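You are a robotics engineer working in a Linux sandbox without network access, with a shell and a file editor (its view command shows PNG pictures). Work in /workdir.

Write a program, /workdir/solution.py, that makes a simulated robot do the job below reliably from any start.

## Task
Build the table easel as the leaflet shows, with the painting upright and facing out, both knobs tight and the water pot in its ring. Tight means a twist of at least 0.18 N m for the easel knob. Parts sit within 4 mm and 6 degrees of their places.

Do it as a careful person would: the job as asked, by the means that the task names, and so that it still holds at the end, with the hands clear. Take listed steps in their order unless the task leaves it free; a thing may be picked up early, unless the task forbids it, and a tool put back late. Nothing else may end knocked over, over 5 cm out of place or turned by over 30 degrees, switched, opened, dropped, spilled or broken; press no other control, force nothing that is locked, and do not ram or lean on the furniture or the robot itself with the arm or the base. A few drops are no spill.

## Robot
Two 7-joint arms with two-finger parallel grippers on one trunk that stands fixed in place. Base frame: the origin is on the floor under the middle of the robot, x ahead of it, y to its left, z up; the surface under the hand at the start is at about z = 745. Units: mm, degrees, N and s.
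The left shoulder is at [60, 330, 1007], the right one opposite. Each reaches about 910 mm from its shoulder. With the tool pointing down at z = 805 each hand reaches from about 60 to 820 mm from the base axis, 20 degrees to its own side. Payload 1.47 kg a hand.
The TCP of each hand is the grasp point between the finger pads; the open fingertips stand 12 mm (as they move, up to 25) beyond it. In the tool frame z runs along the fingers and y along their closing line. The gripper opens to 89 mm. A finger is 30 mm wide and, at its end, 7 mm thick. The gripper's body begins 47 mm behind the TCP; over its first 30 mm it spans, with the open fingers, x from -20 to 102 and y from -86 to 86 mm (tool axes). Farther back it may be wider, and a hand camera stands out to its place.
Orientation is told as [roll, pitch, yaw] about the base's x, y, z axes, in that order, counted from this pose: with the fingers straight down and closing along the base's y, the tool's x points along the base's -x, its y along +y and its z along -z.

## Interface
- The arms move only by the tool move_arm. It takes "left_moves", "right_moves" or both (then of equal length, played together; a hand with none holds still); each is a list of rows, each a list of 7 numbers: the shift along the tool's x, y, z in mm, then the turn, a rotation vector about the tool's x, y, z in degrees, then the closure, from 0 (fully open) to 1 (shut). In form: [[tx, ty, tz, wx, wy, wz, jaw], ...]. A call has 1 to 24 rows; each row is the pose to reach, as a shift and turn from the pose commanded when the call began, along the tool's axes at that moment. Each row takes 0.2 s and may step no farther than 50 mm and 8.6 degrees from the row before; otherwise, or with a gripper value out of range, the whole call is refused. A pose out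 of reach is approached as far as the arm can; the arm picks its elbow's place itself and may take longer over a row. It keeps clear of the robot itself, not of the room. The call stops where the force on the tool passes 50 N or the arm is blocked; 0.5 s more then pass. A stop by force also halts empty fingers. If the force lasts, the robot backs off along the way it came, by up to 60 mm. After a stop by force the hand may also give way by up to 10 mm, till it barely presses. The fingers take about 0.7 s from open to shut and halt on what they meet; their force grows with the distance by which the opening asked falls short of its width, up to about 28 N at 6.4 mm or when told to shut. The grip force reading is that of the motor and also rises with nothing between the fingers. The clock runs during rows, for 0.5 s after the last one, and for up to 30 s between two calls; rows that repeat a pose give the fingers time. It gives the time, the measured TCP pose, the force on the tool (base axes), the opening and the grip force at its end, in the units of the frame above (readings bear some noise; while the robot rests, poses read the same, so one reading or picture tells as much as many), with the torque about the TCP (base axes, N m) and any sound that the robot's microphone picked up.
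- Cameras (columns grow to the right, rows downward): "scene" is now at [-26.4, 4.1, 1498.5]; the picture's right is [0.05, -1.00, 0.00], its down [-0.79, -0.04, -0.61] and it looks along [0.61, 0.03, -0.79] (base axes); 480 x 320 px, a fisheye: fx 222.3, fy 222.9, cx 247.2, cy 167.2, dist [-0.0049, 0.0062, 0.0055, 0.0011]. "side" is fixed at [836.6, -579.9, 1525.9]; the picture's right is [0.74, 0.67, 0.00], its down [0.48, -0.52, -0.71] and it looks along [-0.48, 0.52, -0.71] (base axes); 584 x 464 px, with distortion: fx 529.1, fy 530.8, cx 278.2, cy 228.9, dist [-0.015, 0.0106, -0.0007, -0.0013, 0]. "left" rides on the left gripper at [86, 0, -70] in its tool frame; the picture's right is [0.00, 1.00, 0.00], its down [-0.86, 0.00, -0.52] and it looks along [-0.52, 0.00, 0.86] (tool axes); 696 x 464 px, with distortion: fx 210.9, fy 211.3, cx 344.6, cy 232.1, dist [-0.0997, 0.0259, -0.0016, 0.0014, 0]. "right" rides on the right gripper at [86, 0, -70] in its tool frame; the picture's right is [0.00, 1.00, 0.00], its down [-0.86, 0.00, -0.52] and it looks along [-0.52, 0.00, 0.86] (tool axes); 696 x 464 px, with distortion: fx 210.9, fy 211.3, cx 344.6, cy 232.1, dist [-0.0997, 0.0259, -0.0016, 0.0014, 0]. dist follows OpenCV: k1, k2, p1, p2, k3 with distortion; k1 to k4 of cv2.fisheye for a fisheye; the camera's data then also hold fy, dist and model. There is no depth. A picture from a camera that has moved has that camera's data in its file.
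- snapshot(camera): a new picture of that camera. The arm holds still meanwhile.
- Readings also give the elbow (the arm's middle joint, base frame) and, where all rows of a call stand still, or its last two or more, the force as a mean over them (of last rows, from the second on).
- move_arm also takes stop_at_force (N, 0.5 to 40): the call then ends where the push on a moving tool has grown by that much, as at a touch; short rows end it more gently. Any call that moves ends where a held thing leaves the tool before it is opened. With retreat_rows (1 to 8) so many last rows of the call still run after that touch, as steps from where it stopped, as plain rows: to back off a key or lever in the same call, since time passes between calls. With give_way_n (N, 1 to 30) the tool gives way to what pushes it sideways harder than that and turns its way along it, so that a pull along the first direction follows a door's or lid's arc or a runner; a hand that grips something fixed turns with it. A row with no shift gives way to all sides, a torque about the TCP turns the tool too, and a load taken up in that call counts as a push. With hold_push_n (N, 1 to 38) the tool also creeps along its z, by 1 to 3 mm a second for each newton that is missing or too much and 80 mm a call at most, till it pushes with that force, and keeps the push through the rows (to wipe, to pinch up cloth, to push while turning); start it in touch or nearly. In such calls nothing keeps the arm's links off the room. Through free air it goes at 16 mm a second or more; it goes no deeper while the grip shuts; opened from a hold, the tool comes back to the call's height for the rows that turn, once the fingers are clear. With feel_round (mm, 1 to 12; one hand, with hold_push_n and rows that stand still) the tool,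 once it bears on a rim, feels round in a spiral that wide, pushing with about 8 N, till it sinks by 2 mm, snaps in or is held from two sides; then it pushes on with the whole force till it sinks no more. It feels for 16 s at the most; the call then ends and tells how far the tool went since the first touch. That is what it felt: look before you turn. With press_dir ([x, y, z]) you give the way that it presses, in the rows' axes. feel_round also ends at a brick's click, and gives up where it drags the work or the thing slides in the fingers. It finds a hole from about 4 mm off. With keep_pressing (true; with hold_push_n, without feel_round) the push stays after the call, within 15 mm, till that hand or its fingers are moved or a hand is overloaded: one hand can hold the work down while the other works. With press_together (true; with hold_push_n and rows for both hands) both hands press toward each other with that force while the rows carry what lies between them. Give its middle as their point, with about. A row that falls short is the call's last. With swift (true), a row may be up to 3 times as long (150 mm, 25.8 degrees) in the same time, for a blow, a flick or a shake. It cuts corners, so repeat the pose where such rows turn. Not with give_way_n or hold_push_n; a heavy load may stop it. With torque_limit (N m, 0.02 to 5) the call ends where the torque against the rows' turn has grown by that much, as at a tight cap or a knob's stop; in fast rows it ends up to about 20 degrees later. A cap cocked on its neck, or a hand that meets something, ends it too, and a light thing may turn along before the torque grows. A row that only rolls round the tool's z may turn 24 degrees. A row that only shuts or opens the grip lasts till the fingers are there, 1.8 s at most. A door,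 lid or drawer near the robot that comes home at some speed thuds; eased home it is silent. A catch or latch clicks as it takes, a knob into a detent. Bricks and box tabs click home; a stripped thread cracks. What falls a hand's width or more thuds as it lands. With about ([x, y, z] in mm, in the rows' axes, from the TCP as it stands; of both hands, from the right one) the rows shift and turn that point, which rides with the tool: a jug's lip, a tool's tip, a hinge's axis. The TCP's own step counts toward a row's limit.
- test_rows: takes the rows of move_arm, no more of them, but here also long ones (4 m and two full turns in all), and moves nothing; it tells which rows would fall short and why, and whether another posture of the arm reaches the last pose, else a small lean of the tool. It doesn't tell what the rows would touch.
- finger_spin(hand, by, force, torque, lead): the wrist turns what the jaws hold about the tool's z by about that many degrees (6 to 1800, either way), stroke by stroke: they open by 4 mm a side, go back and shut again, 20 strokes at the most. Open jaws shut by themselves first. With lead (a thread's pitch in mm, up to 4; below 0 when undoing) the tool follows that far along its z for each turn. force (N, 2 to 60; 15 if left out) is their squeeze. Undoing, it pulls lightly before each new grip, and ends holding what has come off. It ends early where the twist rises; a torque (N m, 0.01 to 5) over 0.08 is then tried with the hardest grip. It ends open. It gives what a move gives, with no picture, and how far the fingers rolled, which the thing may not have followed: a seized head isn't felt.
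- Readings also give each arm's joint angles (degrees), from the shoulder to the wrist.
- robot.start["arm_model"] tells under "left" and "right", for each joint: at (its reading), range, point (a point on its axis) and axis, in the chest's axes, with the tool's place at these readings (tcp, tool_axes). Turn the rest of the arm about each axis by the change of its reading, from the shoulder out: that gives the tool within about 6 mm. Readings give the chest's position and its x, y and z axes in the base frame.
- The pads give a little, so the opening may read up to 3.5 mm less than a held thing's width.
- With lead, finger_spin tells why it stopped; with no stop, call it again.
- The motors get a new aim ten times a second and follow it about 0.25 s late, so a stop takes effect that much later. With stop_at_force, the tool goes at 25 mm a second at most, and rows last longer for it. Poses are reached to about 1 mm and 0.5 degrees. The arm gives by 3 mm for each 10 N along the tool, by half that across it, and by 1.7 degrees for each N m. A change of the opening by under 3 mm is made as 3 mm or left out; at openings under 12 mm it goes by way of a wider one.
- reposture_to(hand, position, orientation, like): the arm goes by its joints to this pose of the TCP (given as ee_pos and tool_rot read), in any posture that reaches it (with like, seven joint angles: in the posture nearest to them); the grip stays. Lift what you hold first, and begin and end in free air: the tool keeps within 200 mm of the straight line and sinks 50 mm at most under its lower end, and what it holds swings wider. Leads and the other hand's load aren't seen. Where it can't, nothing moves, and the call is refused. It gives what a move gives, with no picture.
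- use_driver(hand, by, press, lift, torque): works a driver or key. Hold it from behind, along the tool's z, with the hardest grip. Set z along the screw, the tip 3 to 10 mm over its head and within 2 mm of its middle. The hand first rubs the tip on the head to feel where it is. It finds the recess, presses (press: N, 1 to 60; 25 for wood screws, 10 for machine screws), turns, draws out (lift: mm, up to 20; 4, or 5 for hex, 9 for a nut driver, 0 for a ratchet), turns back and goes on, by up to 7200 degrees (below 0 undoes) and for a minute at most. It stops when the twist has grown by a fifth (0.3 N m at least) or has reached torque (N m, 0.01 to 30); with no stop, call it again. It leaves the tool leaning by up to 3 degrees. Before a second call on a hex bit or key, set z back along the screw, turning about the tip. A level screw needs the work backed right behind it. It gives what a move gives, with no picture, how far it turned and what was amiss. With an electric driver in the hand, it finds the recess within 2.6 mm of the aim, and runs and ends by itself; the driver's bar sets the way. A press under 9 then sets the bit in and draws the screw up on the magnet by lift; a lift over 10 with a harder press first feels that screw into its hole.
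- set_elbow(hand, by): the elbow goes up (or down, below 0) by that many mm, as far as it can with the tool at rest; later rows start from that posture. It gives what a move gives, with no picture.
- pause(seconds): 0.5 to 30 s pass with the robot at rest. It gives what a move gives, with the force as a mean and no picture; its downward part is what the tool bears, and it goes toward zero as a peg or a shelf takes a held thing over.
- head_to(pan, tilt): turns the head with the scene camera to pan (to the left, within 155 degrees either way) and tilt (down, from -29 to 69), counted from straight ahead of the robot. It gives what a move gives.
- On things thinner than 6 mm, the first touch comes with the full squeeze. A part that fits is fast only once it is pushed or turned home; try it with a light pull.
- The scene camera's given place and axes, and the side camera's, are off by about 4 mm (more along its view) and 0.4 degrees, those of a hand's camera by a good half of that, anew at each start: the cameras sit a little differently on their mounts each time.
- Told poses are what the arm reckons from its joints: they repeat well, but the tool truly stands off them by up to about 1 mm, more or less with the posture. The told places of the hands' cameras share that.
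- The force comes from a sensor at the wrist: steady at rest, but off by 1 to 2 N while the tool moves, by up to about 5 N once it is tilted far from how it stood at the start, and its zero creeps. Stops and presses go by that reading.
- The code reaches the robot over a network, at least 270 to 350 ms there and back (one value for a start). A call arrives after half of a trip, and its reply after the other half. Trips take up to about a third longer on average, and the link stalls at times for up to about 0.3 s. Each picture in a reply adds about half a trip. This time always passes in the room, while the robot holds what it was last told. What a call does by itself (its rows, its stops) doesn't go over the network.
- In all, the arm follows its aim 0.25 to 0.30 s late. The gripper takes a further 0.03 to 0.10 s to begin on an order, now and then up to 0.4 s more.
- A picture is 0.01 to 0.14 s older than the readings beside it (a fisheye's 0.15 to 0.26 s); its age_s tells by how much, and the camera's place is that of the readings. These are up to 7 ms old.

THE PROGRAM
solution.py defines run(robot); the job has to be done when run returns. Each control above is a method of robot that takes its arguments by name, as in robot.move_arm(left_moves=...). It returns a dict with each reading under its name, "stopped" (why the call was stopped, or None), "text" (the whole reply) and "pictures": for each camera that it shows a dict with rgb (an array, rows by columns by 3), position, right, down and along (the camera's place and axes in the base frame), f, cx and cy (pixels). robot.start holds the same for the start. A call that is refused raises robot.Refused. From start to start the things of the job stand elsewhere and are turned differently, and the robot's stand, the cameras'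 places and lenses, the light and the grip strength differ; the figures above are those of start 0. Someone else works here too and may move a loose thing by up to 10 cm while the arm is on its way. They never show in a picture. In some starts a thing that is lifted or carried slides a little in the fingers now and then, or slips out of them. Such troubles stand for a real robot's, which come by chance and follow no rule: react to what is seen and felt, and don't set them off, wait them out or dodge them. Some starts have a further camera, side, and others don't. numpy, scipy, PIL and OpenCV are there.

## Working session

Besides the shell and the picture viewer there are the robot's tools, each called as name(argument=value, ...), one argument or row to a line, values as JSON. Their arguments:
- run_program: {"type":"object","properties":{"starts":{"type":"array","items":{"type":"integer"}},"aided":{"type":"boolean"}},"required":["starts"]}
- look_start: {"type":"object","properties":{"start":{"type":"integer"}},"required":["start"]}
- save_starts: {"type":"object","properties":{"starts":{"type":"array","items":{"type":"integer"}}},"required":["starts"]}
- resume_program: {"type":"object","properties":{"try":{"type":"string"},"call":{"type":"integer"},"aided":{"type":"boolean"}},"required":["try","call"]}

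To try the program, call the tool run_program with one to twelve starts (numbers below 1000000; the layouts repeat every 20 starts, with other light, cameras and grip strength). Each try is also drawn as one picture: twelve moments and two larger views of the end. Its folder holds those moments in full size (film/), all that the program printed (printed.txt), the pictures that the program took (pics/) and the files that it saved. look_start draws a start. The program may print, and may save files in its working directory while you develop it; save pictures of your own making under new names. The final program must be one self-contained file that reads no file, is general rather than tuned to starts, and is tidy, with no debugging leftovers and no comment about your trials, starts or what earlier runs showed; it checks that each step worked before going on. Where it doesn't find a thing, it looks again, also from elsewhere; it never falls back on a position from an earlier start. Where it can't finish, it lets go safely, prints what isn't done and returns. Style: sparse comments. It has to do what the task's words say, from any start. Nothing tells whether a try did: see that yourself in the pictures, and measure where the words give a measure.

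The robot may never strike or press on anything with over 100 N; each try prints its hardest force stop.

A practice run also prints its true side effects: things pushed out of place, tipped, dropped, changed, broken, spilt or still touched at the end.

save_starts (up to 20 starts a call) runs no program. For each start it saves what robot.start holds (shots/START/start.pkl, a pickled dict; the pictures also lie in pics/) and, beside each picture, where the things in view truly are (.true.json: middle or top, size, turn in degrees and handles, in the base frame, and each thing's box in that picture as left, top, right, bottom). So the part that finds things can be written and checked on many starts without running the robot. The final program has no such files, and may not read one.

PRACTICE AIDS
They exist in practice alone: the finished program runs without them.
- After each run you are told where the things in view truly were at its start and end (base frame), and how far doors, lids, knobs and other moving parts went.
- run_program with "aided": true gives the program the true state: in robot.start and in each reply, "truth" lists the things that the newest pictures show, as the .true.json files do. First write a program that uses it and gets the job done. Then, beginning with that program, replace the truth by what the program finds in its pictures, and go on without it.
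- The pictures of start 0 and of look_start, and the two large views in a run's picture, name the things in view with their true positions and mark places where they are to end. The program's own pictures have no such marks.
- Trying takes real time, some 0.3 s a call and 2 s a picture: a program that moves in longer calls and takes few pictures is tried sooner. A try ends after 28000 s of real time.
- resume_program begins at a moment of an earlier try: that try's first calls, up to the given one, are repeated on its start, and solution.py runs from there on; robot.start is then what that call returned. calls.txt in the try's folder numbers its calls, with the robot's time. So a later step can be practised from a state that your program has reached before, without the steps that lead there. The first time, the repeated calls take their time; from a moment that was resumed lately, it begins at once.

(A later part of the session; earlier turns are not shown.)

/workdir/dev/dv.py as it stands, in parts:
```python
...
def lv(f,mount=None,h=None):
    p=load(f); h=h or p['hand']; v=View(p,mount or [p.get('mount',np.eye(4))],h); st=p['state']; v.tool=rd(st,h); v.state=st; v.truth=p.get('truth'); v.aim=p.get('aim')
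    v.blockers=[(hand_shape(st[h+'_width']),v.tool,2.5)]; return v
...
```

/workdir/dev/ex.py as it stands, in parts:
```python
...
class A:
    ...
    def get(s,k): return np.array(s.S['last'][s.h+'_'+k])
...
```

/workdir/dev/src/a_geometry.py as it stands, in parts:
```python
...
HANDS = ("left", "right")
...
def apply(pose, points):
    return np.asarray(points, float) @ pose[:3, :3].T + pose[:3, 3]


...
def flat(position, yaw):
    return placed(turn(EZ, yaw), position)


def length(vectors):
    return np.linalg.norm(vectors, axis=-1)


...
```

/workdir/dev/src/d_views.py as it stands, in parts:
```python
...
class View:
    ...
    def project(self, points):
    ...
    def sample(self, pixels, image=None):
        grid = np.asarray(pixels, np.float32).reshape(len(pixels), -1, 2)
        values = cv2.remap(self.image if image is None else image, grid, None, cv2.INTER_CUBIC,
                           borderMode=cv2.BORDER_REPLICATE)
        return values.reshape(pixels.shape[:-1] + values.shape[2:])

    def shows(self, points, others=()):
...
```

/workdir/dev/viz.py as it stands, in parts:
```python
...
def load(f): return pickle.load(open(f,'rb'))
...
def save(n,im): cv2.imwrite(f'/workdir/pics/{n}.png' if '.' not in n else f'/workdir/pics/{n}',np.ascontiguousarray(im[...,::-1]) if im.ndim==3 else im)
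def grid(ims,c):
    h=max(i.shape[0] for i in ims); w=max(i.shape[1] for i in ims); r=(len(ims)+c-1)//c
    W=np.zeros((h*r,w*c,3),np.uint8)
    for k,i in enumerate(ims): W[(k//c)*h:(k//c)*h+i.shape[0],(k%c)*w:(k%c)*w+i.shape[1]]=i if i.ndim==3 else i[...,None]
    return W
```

```bash
cd /workdir; head -40 /tmp/top.log | cut -c1-100; grep real runs/0[12]*/printed.txt; cat runs/012*/printed.txt
```

```text
runs/012_start0/printed.txt:real 9835.630389213562 40.68807053565979
runs/012_start1/printed.txt:real 9825.516755342484 42.70116567611694
runs/012_start2/printed.txt:real 9825.829352378845 43.68727421760559
runs/012_start3/printed.txt:real 9838.646020412445 42.8346643447876
runs/012_start4/printed.txt:real 9809.994893550873 39.96317005157471
runs/012_start5/printed.txt:real 9825.943412065506 42.544081926345825
runs/012_start6/printed.txt:real 9809.345826864243 42.56835174560547
runs/012_start7/printed.txt:real 9821.577641248703 44.228429317474365
runs/012_start8/printed.txt:real 9809.810595273972 39.542112827301025
runs/012_start9/printed.txt:real 9808.24269747734 41.15919876098633
left [ -7.6 -44.3   5.3 140.7   3.8  83.3  -4.2] [-104.8  303.2 1253.1]
   [ -7.6 -44.2   5.2 140.7   3.8  83.3  -4.2] [-104.8  303.2 1253.1] None 7.9 [ 0.  -0.9 -0.5]
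7.9 elbow [ 320.   329.1 1044.5] [   0.1    0.1 -180. ] F [0.1 0.  0.1] M [0.   0.01 0.  ] w 88.7 0.0 left hand out of reach, approached as far as the arm can: row 1 
right [ 14.2 -44.8  -9.8 140.5  -6.7  83.9   8.2] [-102.  -380.  1250.9]
   [ 14.3 -44.7  -9.8 140.4  -6.7  83.9   8.1] [-102.1 -380.  1252. ] None 16.1 [-0.1  0.2  0. ]
16.1 elbow [ 319.9 -329.8 1045. ] [ -0.2   0.  179.9] F [ 0.  -0.1 -0.1] M [ 0.01 -0.01 -0.01] w 88.7 0.1 right hand out of reach, approached as far as the arm can: row 1 
left 0 [ -2.2 -29.4  31.9 127.1  15.4  78.7  23.3] [ -44.   298.  1284.2] [ 340.3  110.4 1045.1]
left 1 [-5.2 15.8 34.4 87.1 -8.9 79.7 29.7] [ 183.8  311.9 1277.1] [ 560.4  109.4 1045.4]
left 2 [-23.5   4.5  21.1  99.2  -1.5  76.5  -2.1] [ 133.   340.9 1295.1] [ 560.7  358.6 1044.8]
left 3 [-25.2 -40.8  13.7 138.    9.2  81.9 -16. ] [ -73.1  254.  1262.1] [ 340.6  358.8 1044.2]
right 0 [ 22.3 -24.6  13.  127.4   5.6  76.8  33. ] [ -14.  -348.1 1295. ] [ 340.  -109.4 1044.4]
right 1 [16.4 13.8  8.4 86.9 -1.9 79.5 25.1] [ 172.9 -289.  1279. ] [ 561.  -110.3 1045.4]
right 2 [-0.2  4.1 -3.5 99.3  0.4 76.6 -3.7] [ 133.1 -332.8 1296. ] [ 559.5 -360.2 1045.5]
right 3 [  0.4 -39.7  -4.7 138.4  -2.9  81.   -2.7] [ -87.  -335.1 1266.1] [ 339.6 -359.9 1043.6]
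real 9835.630389213562 40.68807053565979
left [ -9.  -44.4   6.1 140.6   4.4  83.5  -4.8] [-105.2  298.1 1253. ]
   [ -8.9 -44.3   6.1 140.6   4.3  83.5  -4.9] [-105.2  298.1 1253. ] None 7.9 [-0.2 -0.3  0. ]
7.9 elbow [ 319.8  329.7 1045. ] [   0.     0.1 -179.9] F [ 0.2 -0.2  0.5] M [0.02 0.04 0.  ] w 88.8 0.1 left hand out of reach, approached as far as the arm can: row 1 
right [ 20.6 -45.4 -14.1 140.1 -10.   84.7  11.6] [ -97. -403. 1249.]
   [ 11.6 -44.2  -7.9 140.3  -5.6  83.9   6.3] [-102.  -371.1 1253. ] None 15.9 [ 0.1 -0.5 -0.1]
15.9 elbow [ 320.1 -330.5 1044.9] [   0.1   -0.3 -179.8] F [0.1 0.  0.1] M [-0.02  0.    0.  ] w 88.8 0.0 right hand out of reach, approached as far as the arm can: row 1 
left 0 [ -3.4 -29.8  33.1 127.   15.9  79.   23.1] [ -45.  295. 1283.] [ 339.7  109.4 1044.8]
left 1 [-6.4 16.1 36.  87.1 -9.5 79.9 30.3] [ 185.   312.9 1277.1] [ 560.   109.5 1045.2]
left 2 [-25.2   4.3  22.7  99.3  -1.6  76.5  -2.1] [ 131.9  342.1 1296.1] [ 559.5  359.7 1045.3]
left 3 [-28.1 -41.4  15.6 137.9  10.4  82.4 -17.5] [ -71.1  243.9 1260. ] [ 340.   359.7 1044.8]
right 0 [ 19.5 -24.8  15.1 127.1   6.5  77.4  31.6] [ -17.  -343.  1293.8] [ 340.1 -111.  1045.4]
right 1 [14.1 13.8 11.2 87.4 -2.7 79.3 25.4] [ 173.9 -291.1 1278.9] [ 560.  -111.5 1043.6]
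right 2 [-2.6  4.2 -1.  99.2  0.1 76.7 -3.8] [ 134.  -333.9 1294.9] [ 559.9 -360.7 1044.9]
right 3 [ -3.5 -39.2  -1.8 137.8  -1.2  81.4  -4.8] [ -84.  -322.9 1266.9] [ 339.9 -359.7 1045.4]
real 9825.516755342484 42.70116567611694
left [  4.4 -44.2  -3.  140.7  -2.1  83.1   2.7] [-106.1  345.1 1254.1]
   [  4.4 -44.2  -3.  140.7  -2.1  83.2   2.7] [-106.1  345.1 1254.1] None 7.9 [0.2 0.2 0.1]
7.9 elbow [ 320.2  330.2 1045.1] [   0.     0.3 -179.8] F [0.2 0.  0. ] M [0.   0.02 0.  ] w 88.8 0.1 left hand out of reach, approached as far as the arm can: row 1 
right [ 11.4 -44.5  -7.9 140.6  -5.5  83.5   6.4] [-104.  -369.9 1252. ]
   [ 11.5 -44.5  -7.9 140.6  -5.5  83.6   6.3] [-102.7 -370.1 1253. ] None 15.8 [ 0.2 -0.2 -0.3]
15.8 elbow [ 320.2 -330.2 1044.7] [   0.     0.1 -179.9] F [-0.1 -0.1  0.2] M [ 0.   -0.02  0.  ] w 88.8 0.2 right hand out of reach, approached as far as the arm can: row 1 
left 0 [ 11.8 -26.3  21.3 127.5   9.4  77.1  29.3] [ -27.9  328.9 1291. ] [ 340.5  110.8 1044.8]
left 1 [ 7.4 14.1 19.1 87.3 -4.5 79.5 26.9] [ 176.1  297.  1278.9] [ 559.5  109.9 1045.4]
left 2 [-9.5  4.3  6.4 99.  -0.4 76.8 -2.9] [ 134.  336. 1295.] [ 560.3  359.1 1045.3]
left 3 [ -9.8 -39.1   2.5 137.9   1.7  81.4  -8. ] [ -82.1  303.  1266.9] [ 340.3  360.4 1045.2]
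right 0 [ 19.3 -25.   15.5 127.3   6.5  77.   31.8] [ -18.  -343.  1293.9] [ 340.1 -109.7 1045. ]
right 1 [13.8 13.6 11.5 87.3 -2.8 79.3 25.5] [ 172.9 -290.9 1280. ] [ 560.  -110.3 1045.8]
right 2 [-2.8  4.1 -0.7 99.3  0.1 76.5 -3.6] [ 133.  -333.9 1295.9] [ 559.9 -360.1 1044.9]
right 3 [ -3.7 -39.3  -1.7 137.9  -1.   81.3  -5. ] [ -84.9 -322.2 1266.9] [ 339.9 -359.6 1045.7]
real 9825.829352378845 43.68727421760559
left [ -8.7 -44.3   6.  140.6   4.2  83.5  -4.9] [-105.2  299.1 1252.9]
   [ -8.7 -44.3   5.9 140.5   4.1  83.5  -5.1] [-103.9  299.8 1252.9] None 7.9 [-0.1  0.3  0.3]
7.9 elbow [ 319.9  330.3 1045.3] [  0.    0.1 179.8] F [ 0.1  0.  -0.3] M [0.   0.02 0.01] w 88.8 0.1 left hand out of reach, approached as far as the arm can: row 1 
right [  5.6 -44.1  -3.9 140.5  -2.5  83.4   3. ] [-105.1 -350.  1254.2]
   [  5.6 -44.   -3.9 140.5  -2.6  83.4   3. ] [-105.1 -350.  1254.2] None 15.8 [-0.2  0.5  0.1]
15.8 elbow [ 319.8 -329.5 1045.1] [  -0.2    0.  -179.9] F [0.3 0.1 0.1] M [-0.01  0.05  0.  ] w 88.8 0.1 right hand out of reach, approached as far as the arm can: row 1 
left 0 [ -3.3 -29.6  33.  126.7  15.7  79.1  23. ] [ -45.   295.  1283.1] [ 339.6  109.3 1045.5]
left 1 [-6.2 16.2 35.8 87.  -9.6 79.9 30. ] [ 185.   313.1 1276.9] [ 560.4  109.5 1044.7]
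left 2 [-24.9   4.4  22.4  99.3  -1.6  76.5  -2.5] [ 133.1  341.8 1295.2] [ 559.9  359.8 1044.8]
left 3 [-26.2 -41.1  14.3 137.9   9.5  82.1 -16.7] [ -73.   249.9 1260.8] [ 340.1  359.3 1044.9]
right 0 [ 13.1 -25.9  20.2 127.4   8.9  77.3  29.5] [ -25.9 -331.  1291.8] [ 340.  -110.8 1044.6]
right 1 [ 8.5 13.8 17.8 87.5 -4.2 79.4 26.6] [ 175. -297. 1280.] [ 558.8 -110.2 1045.9]
right 2 [-8.3  4.2  5.1 99.1 -0.3 76.7 -3.2] [ 134.1 -336.1 1295.1] [ 560.1 -359.6 1044.9]
right 3 [ -8.7 -39.2   1.8 137.8   1.1  81.4  -7.4] [ -82.9 -307.  1267. ] [ 339.7 -360.2 1045.4]
real 9838.646020412445 42.8346643447876
left [ -6.4 -43.9   4.2 140.4   3.2  83.5  -3.8] [-104.1  308.  1253.9]
   [ -6.3 -44.1   4.2 140.5   3.1  83.6  -3.9] [-105.1  308.1 1254. ] None 7.7 [-0.3 -0.1  0.4]
7.7 elbow [ 319.7  329.9 1045.4] [  0.2   0.  179.8] F [-0.2  0.1 -0.1] M [-0.01 -0.02  0.  ] w 88.9 0.2 left hand out of reach, approached as far as the arm can: row 1 
right [  8.7 -44.1  -6.  140.4  -4.2  83.6   5. ] [-103.8 -361.  1254.1]
   [  8.7 -44.1  -6.  140.4  -4.2  83.6   5. ] [-103.8 -361.  1254.1] None 15.4 [ 0.4 -0.1  0.2]
15.4 elbow [ 320.4 -330.1 1045.2] [  0.1   0.  179.9] F [0.1 0.  0.1] M [0.01 0.   0.  ] w 88.9 0.2 right hand out of reach, approached as far as the arm can: row 1 
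left 0 [  0.5 -28.4  30.  126.9  13.9  78.6  24.6] [ -40.   304.9 1286.2] [ 340.7  110.6 1045.5]
left 1 [-2.7 15.4 31.4 87.2 -8.2 79.8 29.3] [ 182.  308. 1278.] [ 559.5  109.7 1045.3]
left 2 [-20.8   4.3  18.1  99.1  -1.5  76.8  -2.5] [ 133.1  340.1 1295. ] [ 559.8  360.5 1046. ]
left 3 [-23.4 -40.7  12.4 137.9   8.   82.  -15.1] [ -75.   259.1 1262.9] [ 339.4  359.9 1045.3]
right 0 [ 16.5 -25.4  17.6 127.3   7.6  77.2  30.8] [ -21.9 -337.9 1293.1] [ 340.1 -110.9 1045.1]
right 1 [11.5 13.7 14.4 87.2 -3.5 79.5 26.2] [ 173.9 -293.9 1280. ] [ 559.5 -109.9 1046.6]
right 2 [-5.2  4.3  2.  99.  -0.2 76.7 -3.1] [ 134.1 -335.  1295. ] [ 560.4 -358.9 1045. ]
right 3 [ -6.  -39.   -0.1 137.7  -0.1  81.3  -6. ] [ -82.9 -314.9 1268.1] [ 340.9 -360.2 1045.7]
real 9809.994893550873 39.96317005157471
left [ -6.  -44.    4.3 140.4   2.9  83.5  -3.3] [-104.1  308.9 1254. ]
   [ -6.  -43.9   4.3 140.3   2.8  83.6  -3.4] [-104.1  308.9 1254. ] None 7.8 [ 0.1 -0.7  0.6]
7.8 elbow [ 320.1  329.3 1045.6] [ -0.2  -0.1 179.8] F [-0.1  0.1 -0.1] M [ 0.   -0.01  0.  ] w 88.9 0.0 left hand out of reach, approached as far as the arm can: row 1 
right [ 20.4 -45.7 -13.8 140.5 -10.   84.3  11.4] [ -99.1 -402.  1248.2]
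   [  6.4 -44.2  -4.3 140.7  -3.2  83.3   3.9] [-105.1 -352.9 1254. ] None 16.0 [-0.1  0.3 -0.3]
16.0 elbow [ 319.9 -329.7 1044.7] [  0.2   0.2 179.8] F [-0.6  0.  -0.1] M [ 0.  -0.1  0. ] w 88.9 0.1 right hand out of reach, approached as far as the arm can: row 1 
left 0 [  0.9 -28.3  29.7 126.9  13.8  78.5  24.6] [ -38.9  305.1 1287.1] [ 340.5  110.3 1045. ]
left 1 [-2.3 15.5 30.9 86.7 -8.  80.1 28.9] [ 182.9  308.  1277. ] [ 560.3  110.2 1046.2]
left 2 [-20.2   4.5  17.8  99.1  -1.5  76.7  -2.3] [ 134.1  340.  1295. ] [ 560.4  358.6 1044.6]
left 3 [-22.6 -40.2  11.9 137.6   7.6  82.1 -14.6] [ -74.1  262.  1264. ] [ 340.5  359.8 1046. ]
right 0 [ 14.1 -25.9  19.3 127.5   8.5  77.1  29.9] [ -24.8 -334.2 1292. ] [ 340.2 -111.3 1044.7]
right 1 [ 9.5 13.7 16.7 87.5 -3.9 79.2 26.5] [ 173.8 -296.2 1280.1] [ 559.2 -109.7 1046. ]
right 2 [-7.3  4.2  4.1 99.2 -0.2 76.6 -3.1] [ 132.8 -336.  1294.9] [ 560.6 -359.1 1045.2]
right 3 [ -7.8 -39.5   1.2 138.3   0.9  80.9  -6.9] [ -85. -309. 1266.] [ 340.1 -359.5 1044. ]
real 9825.943412065506 42.544081926345825
left [  7.5 -44.   -5.3 140.5  -3.6  83.5   4.1] [-103.9  356.8 1254.1]
   [  7.5 -44.   -5.4 140.5  -3.6  83.5   4. ] [-103.9  356.8 1254.1] None 7.9 [ 0.   0.5 -0.5]
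7.9 elbow [ 320.   330.5 1044.5] [  0.2  -0.1 179.9] F [0.1 0.  0. ] M [0.   0.03 0.  ] w 88.7 0.0 left hand out of reach, approached as far as the arm can: row 1 
right [  9.3 -44.4  -6.5 140.5  -4.5  83.6   5. ] [-103.9 -362.9 1253. ]
   [  9.3 -44.3  -6.5 140.5  -4.5  83.6   4.9] [-103.9 -362.9 1253. ] None 16.0 [-0.2 -0.8  0. ]
16.0 elbow [ 319.8 -330.8 1045. ] [  -0.1    0.  -179.8] F [0.3 0.1 0.4] M [-0.01  0.03 -0.01] w 88.7 0.1 right hand out of reach, approached as far as the arm can: row 1 
left 0 [ 15.3 -25.5  18.5 127.3   8.3  77.3  30.2] [ -23.   335.1 1292.9] [ 339.6  109.6 1044.9]
left 1 [10.4 13.9 15.5 87.1 -3.5 79.5 26.1] [ 175.2  295.  1279. ] [ 559.8  109.6 1046.1]
left 2 [-6.4  4.3  3.  99.   0.  76.8 -3.4] [ 134.2  334.9 1295.2] [ 559.9  359.8 1044.6]
left 3 [ -6.9 -39.2   0.5 138.    0.5  81.3  -6.6] [ -83.   312.1 1266.8] [ 339.9  359.6 1044.8]
right 0 [ 18.2 -25.3  16.  127.3   7.   77.1  31. ] [ -19.9 -341.  1292.8] [ 340.6 -111.4 1045.9]
right 1 [13.1 13.7 12.5 87.3 -3.  79.2 25.5] [ 173.  -291.9 1280. ] [ 560.  -110.  1045.5]
right 2 [-3.5  4.1  0.2 99.2 -0.1 76.7 -3.3] [ 133.1 -334.1 1295.1] [ 559.8 -359.1 1045.3]
right 3 [ -4.4 -39.3  -1.3 137.9  -0.8  81.4  -5.3] [ -84.  -320.  1266.9] [ 340.1 -360.4 1045.6]
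real 9809.345826864243 42.56835174560547
left [ -0.7 -43.8   0.4 140.5   0.4  83.2  -0.5] [-105.   327.9 1254.9]
   [ -0.6 -43.8   0.4 140.5   0.4  83.2  -0.5] [-105.   327.9 1254.9] None 7.8 [ 0.7 -0.4 -0.1]
7.8 elbow [ 320.7  329.6 1044.9] [  0.1   0.  179.9] F [ 0.  -0.1 -0.1] M [ 0.01 -0.01  0.  ] w 88.8 0.0 left hand out of reach, approached as far as the arm can: row 1 
right [ 20.2 -45.7 -13.6 140.4  -9.7  84.5  11.6] [ -99.1 -401.  1248. ]
   [  6.4 -44.   -4.3 140.5  -3.   83.5   3.5] [-103.9 -352.  1254.1] None 15.8 [-0.3  0.4 -0.1]
15.8 elbow [ 319.7 -329.6 1044.9] [   0.    -0.1 -179.9] F [-0.5 -0.1 -0.2] M [ 0.02 -0.07  0.  ] w 88.8 0.2 right hand out of reach, approached as far as the arm can: row 1 
left 0 [  6.6 -27.   25.2 127.2  11.6  77.7  26.8] [ -32.9  318.  1290. ] [ 340.8  110.4 1044.9]
left 1 [ 2.8 14.4 24.5 87.4 -5.9 79.4 27.7] [ 178.   302.  1279.1] [ 559.6  109.8 1045.2]
left 2 [-14.4   4.3  11.5  99.1  -0.8  76.6  -2.9] [ 133.9  338.1 1295. ] [ 560.4  359.2 1045. ]
left 3 [-15.6 -39.5   6.7 137.9   4.5  81.5 -11.2] [ -79.   285.1 1266. ] [ 340.2  360.1 1045.2]
right 0 [ 14.  -25.7  19.5 127.2   8.5  77.4  29.7] [ -23.8 -333.1 1291.9] [ 340.2 -111.  1045.2]
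right 1 [ 9.4 14.1 16.9 87.1 -4.1 79.6 26.4] [ 175.9 -295.  1279.1] [ 560.  -110.2 1045.6]
right 2 [-7.5  4.3  4.3 99.  -0.4 76.8 -3.2] [ 134.  -336.1 1294.9] [ 560.  -359.5 1045. ]
right 3 [ -7.9 -39.1   1.3 137.8   0.8  81.4  -7.1] [ -83.  -309.1 1267.1] [ 340.  -360.  1045.5]
real 9821.577641248703 44.228429317474365
left [ -7.8 -44.2   5.3 140.5   3.7  83.3  -4.5] [-104.1  302.9 1253.9]
   [ -7.7 -44.1   5.3 140.5   3.7  83.3  -4.6] [-104.1  302.9 1253.9] None 7.9 [ 0.8 -0.2 -0.2]
7.9 elbow [ 320.8  329.8 1044.8] [  0.    0.2 179.8] F [ 0.2  0.  -0.1] M [-0.01  0.04  0.01] w 88.7 0.2 left hand out of reach, approached as far as the arm can: row 1 
right [ 20.3 -45.7 -13.7 140.4  -9.9  84.5  11.5] [ -98.9 -402.1 1247.9]
   [  6.  -44.   -3.9 140.6  -2.9  83.4   3.2] [-104.9 -351.  1254. ] None 16.1 [-0.2  0.  -0.2]
16.1 elbow [ 319.8 -330.  1044.8] [   0.2    0.  -179.8] F [-0.2 -0.1  0. ] M [ 0.01 -0.04  0.  ] w 88.7 0.1 right hand out of reach, approached as far as the arm can: row 1 
left 0 [ -2.5 -29.4  32.3 126.9  15.4  78.8  23.1] [ -44.   297.2 1284. ] [ 340.2  109.4 1044.8]
left 1 [-5.4 16.  34.8 87.  -9.2 79.9 29.7] [ 185.   311.9 1277.1] [ 560.3  108.9 1045.3]
left 2 [-24.1   4.3  21.5  99.3  -1.5  76.5  -2.6] [ 132.9  341.1 1295. ] [ 559.9  360.2 1045.2]
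left 3 [-25.2 -40.8  13.6 138.    9.   81.8 -16.3] [ -72.9  254.  1261.9] [ 340.3  359.9 1044.1]
right 0 [ 13.6 -25.9  19.9 127.4   8.7  77.3  29.6] [ -26.  -332.1 1292. ] [ 339.7 -110.8 1044.7]
right 1 [ 8.9 14.2 17.3 86.9 -4.3 79.6 26.4] [ 176.9 -295.9 1279. ] [ 560.9 -110.5 1045.4]
right 2 [-8.1  4.1  4.7 99.2 -0.2 76.7 -3.4] [ 133.  -336.1 1296. ] [ 559.6 -360.6 1045.7]
right 3 [ -8.4 -39.3   1.5 137.9   1.   81.4  -7.4] [ -82.9 -307.  1267. ] [ 340.1 -360.6 1046. ]
real 9809.810595273972 39.542112827301025
left [ -8.4 -43.9   5.8 140.3   4.1  83.7  -4.5] [-103.1  300.  1254. ]
   [ -8.4 -44.2   5.7 140.5   4.1  83.5  -4.7] [-103.9  301.  1254.2] None 8.1 [-0.2  0.1  0.1]
8.1 elbow [ 319.8  330.1 1045.1] [   0.1    0.  -180. ] F [ 0.1 -0.2  0. ] M [0.04 0.02 0.  ] w 88.7 0.1 left hand out of reach, approached as far as the arm can: row 1 
right [ 22.2 -46.  -15.  140.4 -10.8  84.6  12.7] [ -97.  -408.9 1247. ]
   [ 12.1 -44.5  -8.4 140.5  -5.9  83.6   6.8] [-103.  -373.  1251.9] None 16.1 [ 0.3 -0.1 -0.4]
16.1 elbow [ 320.3 -330.1 1044.6] [   0.    0. -180.] F [-0.4  0.5 -0.3] M [-0.07 -0.05  0.  ] w 88.7 0.2 right hand out of reach, approached as far as the arm can: row 1 
left 0 [ -2.9 -29.6  32.5 126.9  15.6  79.   23.1] [ -43.8  296.2 1284.1] [ 339.9  110.4 1045.2]
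left 1 [-5.8 15.9 35.2 87.2 -9.3 79.8 30.1] [ 183.9  311.8 1276.8] [ 559.8  109.7 1044.9]
left 2 [-24.3   4.6  22.   99.   -1.8  76.7  -2. ] [ 134.  342. 1295.] [ 560.5  358.9 1045. ]
left 3 [-26.4 -40.7  14.4 137.6   9.5  82.3 -16.6] [ -70.9  250.1 1262. ] [ 340.7  359.9 1045.5]
right 0 [ 20.1 -25.1  14.7 127.5   6.3  76.8  31.9] [ -18.  -344.1 1294.1] [ 340.  -110.7 1044.8]
right 1 [14.5 13.7 10.7 87.1 -2.5 79.4 25.3] [ 172.9 -290.9 1279. ] [ 560.6 -110.8 1046. ]
right 2 [-2.   4.1 -1.4 99.2  0.1 76.6 -3.5] [ 132.9 -334.  1294.9] [ 560.  -359.3 1045.1]
right 3 [ -3.1 -39.3  -2.2 137.9  -1.4  81.3  -4.6] [ -85.  -323.9 1266.8] [ 340.3 -360.  1045.3]
real 9808.24269747734 41.15919876098633
```

```bash
cd /workdir
python3 - <<'E'
import sys; sys.path.insert(0,'dev')
from viz import *
ims=[load(f'runs/012_start3/{h}{i}.pkl')['rgb'] for h,i in (('left',1),('left',2),('right',1),('right',2))]
save('a',grid(ims,2))
E
```

```text
(no output)
```

View /workdir/pics/a.png

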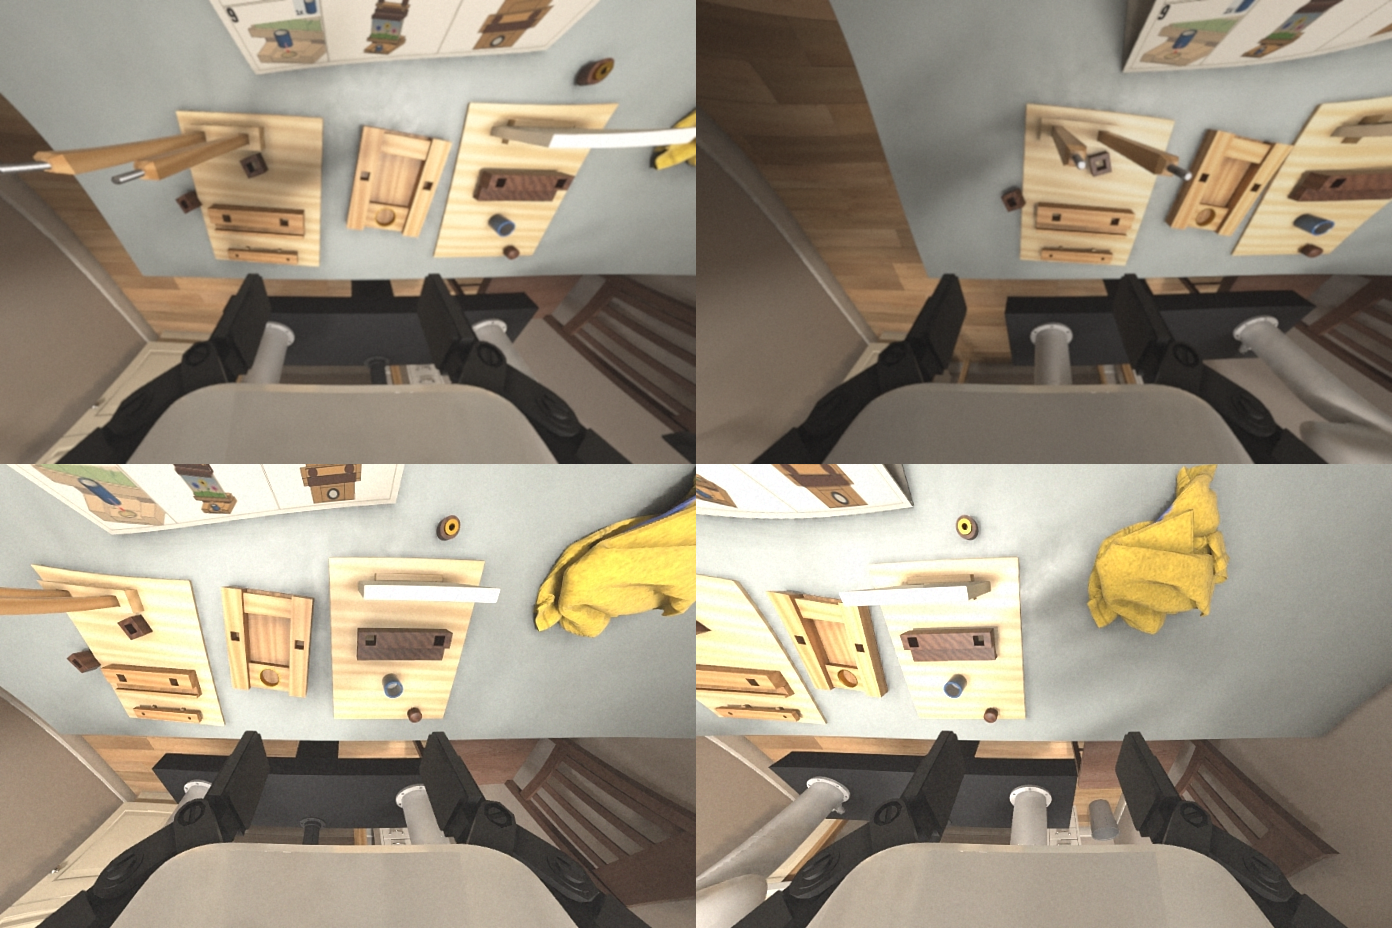

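```bash
cd /workdir; cat > dev/t4.py <<'E'
exec(open('/workdir/dev/dv.py').read())
import collections
C=collections.defaultdict(list)
pts={'easel base':[(55,50,14),(-55,-50,14)],'riser block':[(12,0,11),(-12,0,11),(0,12,11)],'canvas ledge':[(0,10,12),(30,10,12)],'clamp bar':[(0,13,17),(30,13,17)],'head rail':[(0,0,5),(30,0,5)],'blue water pot':[(0,0,-5)],'easel knob':[(0,0,0)],'easel upright':[(0,0,0),(0,0,50)],'flower painting':[(0,0,60),(40,0,60)],'easel parts board':[(100,-130,-8),(-100,-130,-8),(100,130,-8)],'easel fittings board':[(100,-130,-5),(-100,-130,-5),(100,130,-5)],'yellow t-shirt':[(0,0,20)]}
for s in range(10):
    W=[]
    for h in HANDS:
        for i in range(4):
            v=lv(f'runs/012_start{s}/{h}{i}.pkl'); px=v.image[:240:4,::4].reshape(-1,3); lum=px.mean(1); sat=np.ptp(px,axis=1)/(px.max(1)+1)
            w=np.median(px[(sat<np.percentile(sat,40))&(lum>.5*np.percentile(lum,90))],0); W.append(w.astype(int).tolist())
            for t in v.truth:
                if t['name'] in pts:
                    P=apply(flat(t['centre'],t.get('yaw',0)),pts[t['name']]); ok=v.shows(P)&(length(P-v.eye)<480)
                    for c in v.sample(v.project(P))[ok]: C[t['name']].append(np.log(np.maximum(c,1)/w))
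    print(s,W[0],W[2],W[4],W[6])
for k,c in C.items():
    c=np.array(c); f=np.c_[c.mean(1),c[:,0]-c[:,2],c[:,0]-c[:,1]]
    print(f'{k:22s}',len(c),*[np.percentile(f[:,j],[5,25,50,75,95]) for j in range(3)])
E
python3 dev/t4.py
```

```text
0 [160, 165, 159] [150, 154, 149] [151, 156, 151] [138, 142, 138]
1 [133, 134, 124] [149, 150, 140] [151, 151, 138] [145, 144, 133]
2 [162, 161, 148] [164, 163, 150] [209, 212, 206] [239, 244, 237]
3 [161, 162, 153] [142, 141, 134] [221, 222, 210] [230, 231, 219]
4 [156, 162, 162] [175, 181, 181] [162, 159, 147] [177, 175, 161]
5 [167, 170, 164] [165, 168, 162] [191, 189, 180] [182, 181, 172]
6 [163, 164, 156] [142, 143, 135] [159, 166, 161] [138, 144, 140]
7 [164, 174, 176] [148, 157, 158] [158, 168, 170] [128, 135, 136]
8 [163, 160, 147] [155, 152, 139] [167, 170, 162] [157, 160, 153]
9 [158, 160, 156] [149, 151, 147] [182, 181, 169] [203, 202, 189]
easel base             95 [-0.04  0.04  0.12  0.23  0.34] [0.23 0.38 0.45 0.53 0.6 ] [0.03 0.13 0.19 0.24 0.27]
riser block            204 [-1.25 -0.78 -0.59 -0.4  -0.07] [0.21 0.29 0.38 0.46 0.6 ] [0.13 0.2  0.24 0.29 0.33]
canvas ledge           83 [-0.34 -0.08  0.05  0.11  0.17] [0.41 0.48 0.57 0.62 0.66] [0.18 0.21 0.25 0.28 0.31]
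head rail              69 [-0.25 -0.08  0.04  0.12  0.15] [0.43 0.49 0.55 0.57 0.65] [0.18 0.21 0.24 0.28 0.3 ]
blue water pot         42 [-0.59 -0.32 -0.18  0.09  0.21] [-0.33 -0.23 -0.02  0.06  0.08] [-0.12 -0.07  0.01  0.04  0.05]
easel fittings board   83 [-0.06  0.11  0.18  0.31  0.44] [0.06 0.2  0.29 0.35 0.39] [0.   0.05 0.1  0.14 0.16]
easel parts board      94 [-0.1   0.14  0.22  0.27  0.35] [0.16 0.26 0.32 0.37 0.4 ] [0.03 0.1  0.12 0.14 0.17]
easel upright          100 [-0.84 -0.68 -0.47 -0.39 -0.28] [0.47 0.55 0.62 0.67 0.71] [0.22 0.26 0.28 0.3  0.32]
flower painting        52 [0.07 0.27 0.35 0.41 0.61] [-0.06 -0.03 -0.01  0.05  0.11] [-0.01  0.    0.02  0.04  0.05]
clamp bar              67 [-0.7  -0.59 -0.47 -0.35 -0.01] [0.25 0.3  0.35 0.46 0.54] [0.19 0.22 0.26 0.31 0.35]
easel knob             51 [-0.81 -0.51 -0.39 -0.27 -0.14] [0.2  0.25 0.27 0.32 0.61] [0.16 0.19 0.21 0.23 0.28]
yellow t-shirt         10 [-0.42 -0.32 -0.21 -0.17  0.07] [0.94 0.95 0.96 0.97 1.01] [0.17 0.17 0.18 0.19 0.21]
```

```bash
cd /workdir; cat > dev/t5.py <<'E'
exec(open('/workdir/dev/dv.py').read())
ims=[]
for f in sorted(glob.glob('runs/007_start2/kn*.pkl')+glob.glob('runs/007_start2/pot*.pkl'))+['runs/009_start2/k0.pkl','runs/009_start2/k2.pkl','runs/009_start2/k3.pkl']:
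    v=lv(f); n=f.split('/')[-1]
    c={'kna':[329,-427,757],'knb':[489,-417,757],'pot':[322,-204,771],'k0.':[489,-417,757]}.get(n[:3]) or apply(v.tool,[0,0,22])
    p=v.project(np.array(c,float)); r=int(211*32/length(v.eye-c))
    im=cv2.getRectSubPix(v.rgb,(2*r,2*r),tuple(map(float,p))); im=cv2.resize(im,(260,260),interpolation=cv2.INTER_CUBIC); cv2.putText(im,n,(3,14),0,.5,(255,0,0)); ims.append(im)
save('a',grid(ims,5))
E
python3 dev/t5.py
```

```text
(no output)
```

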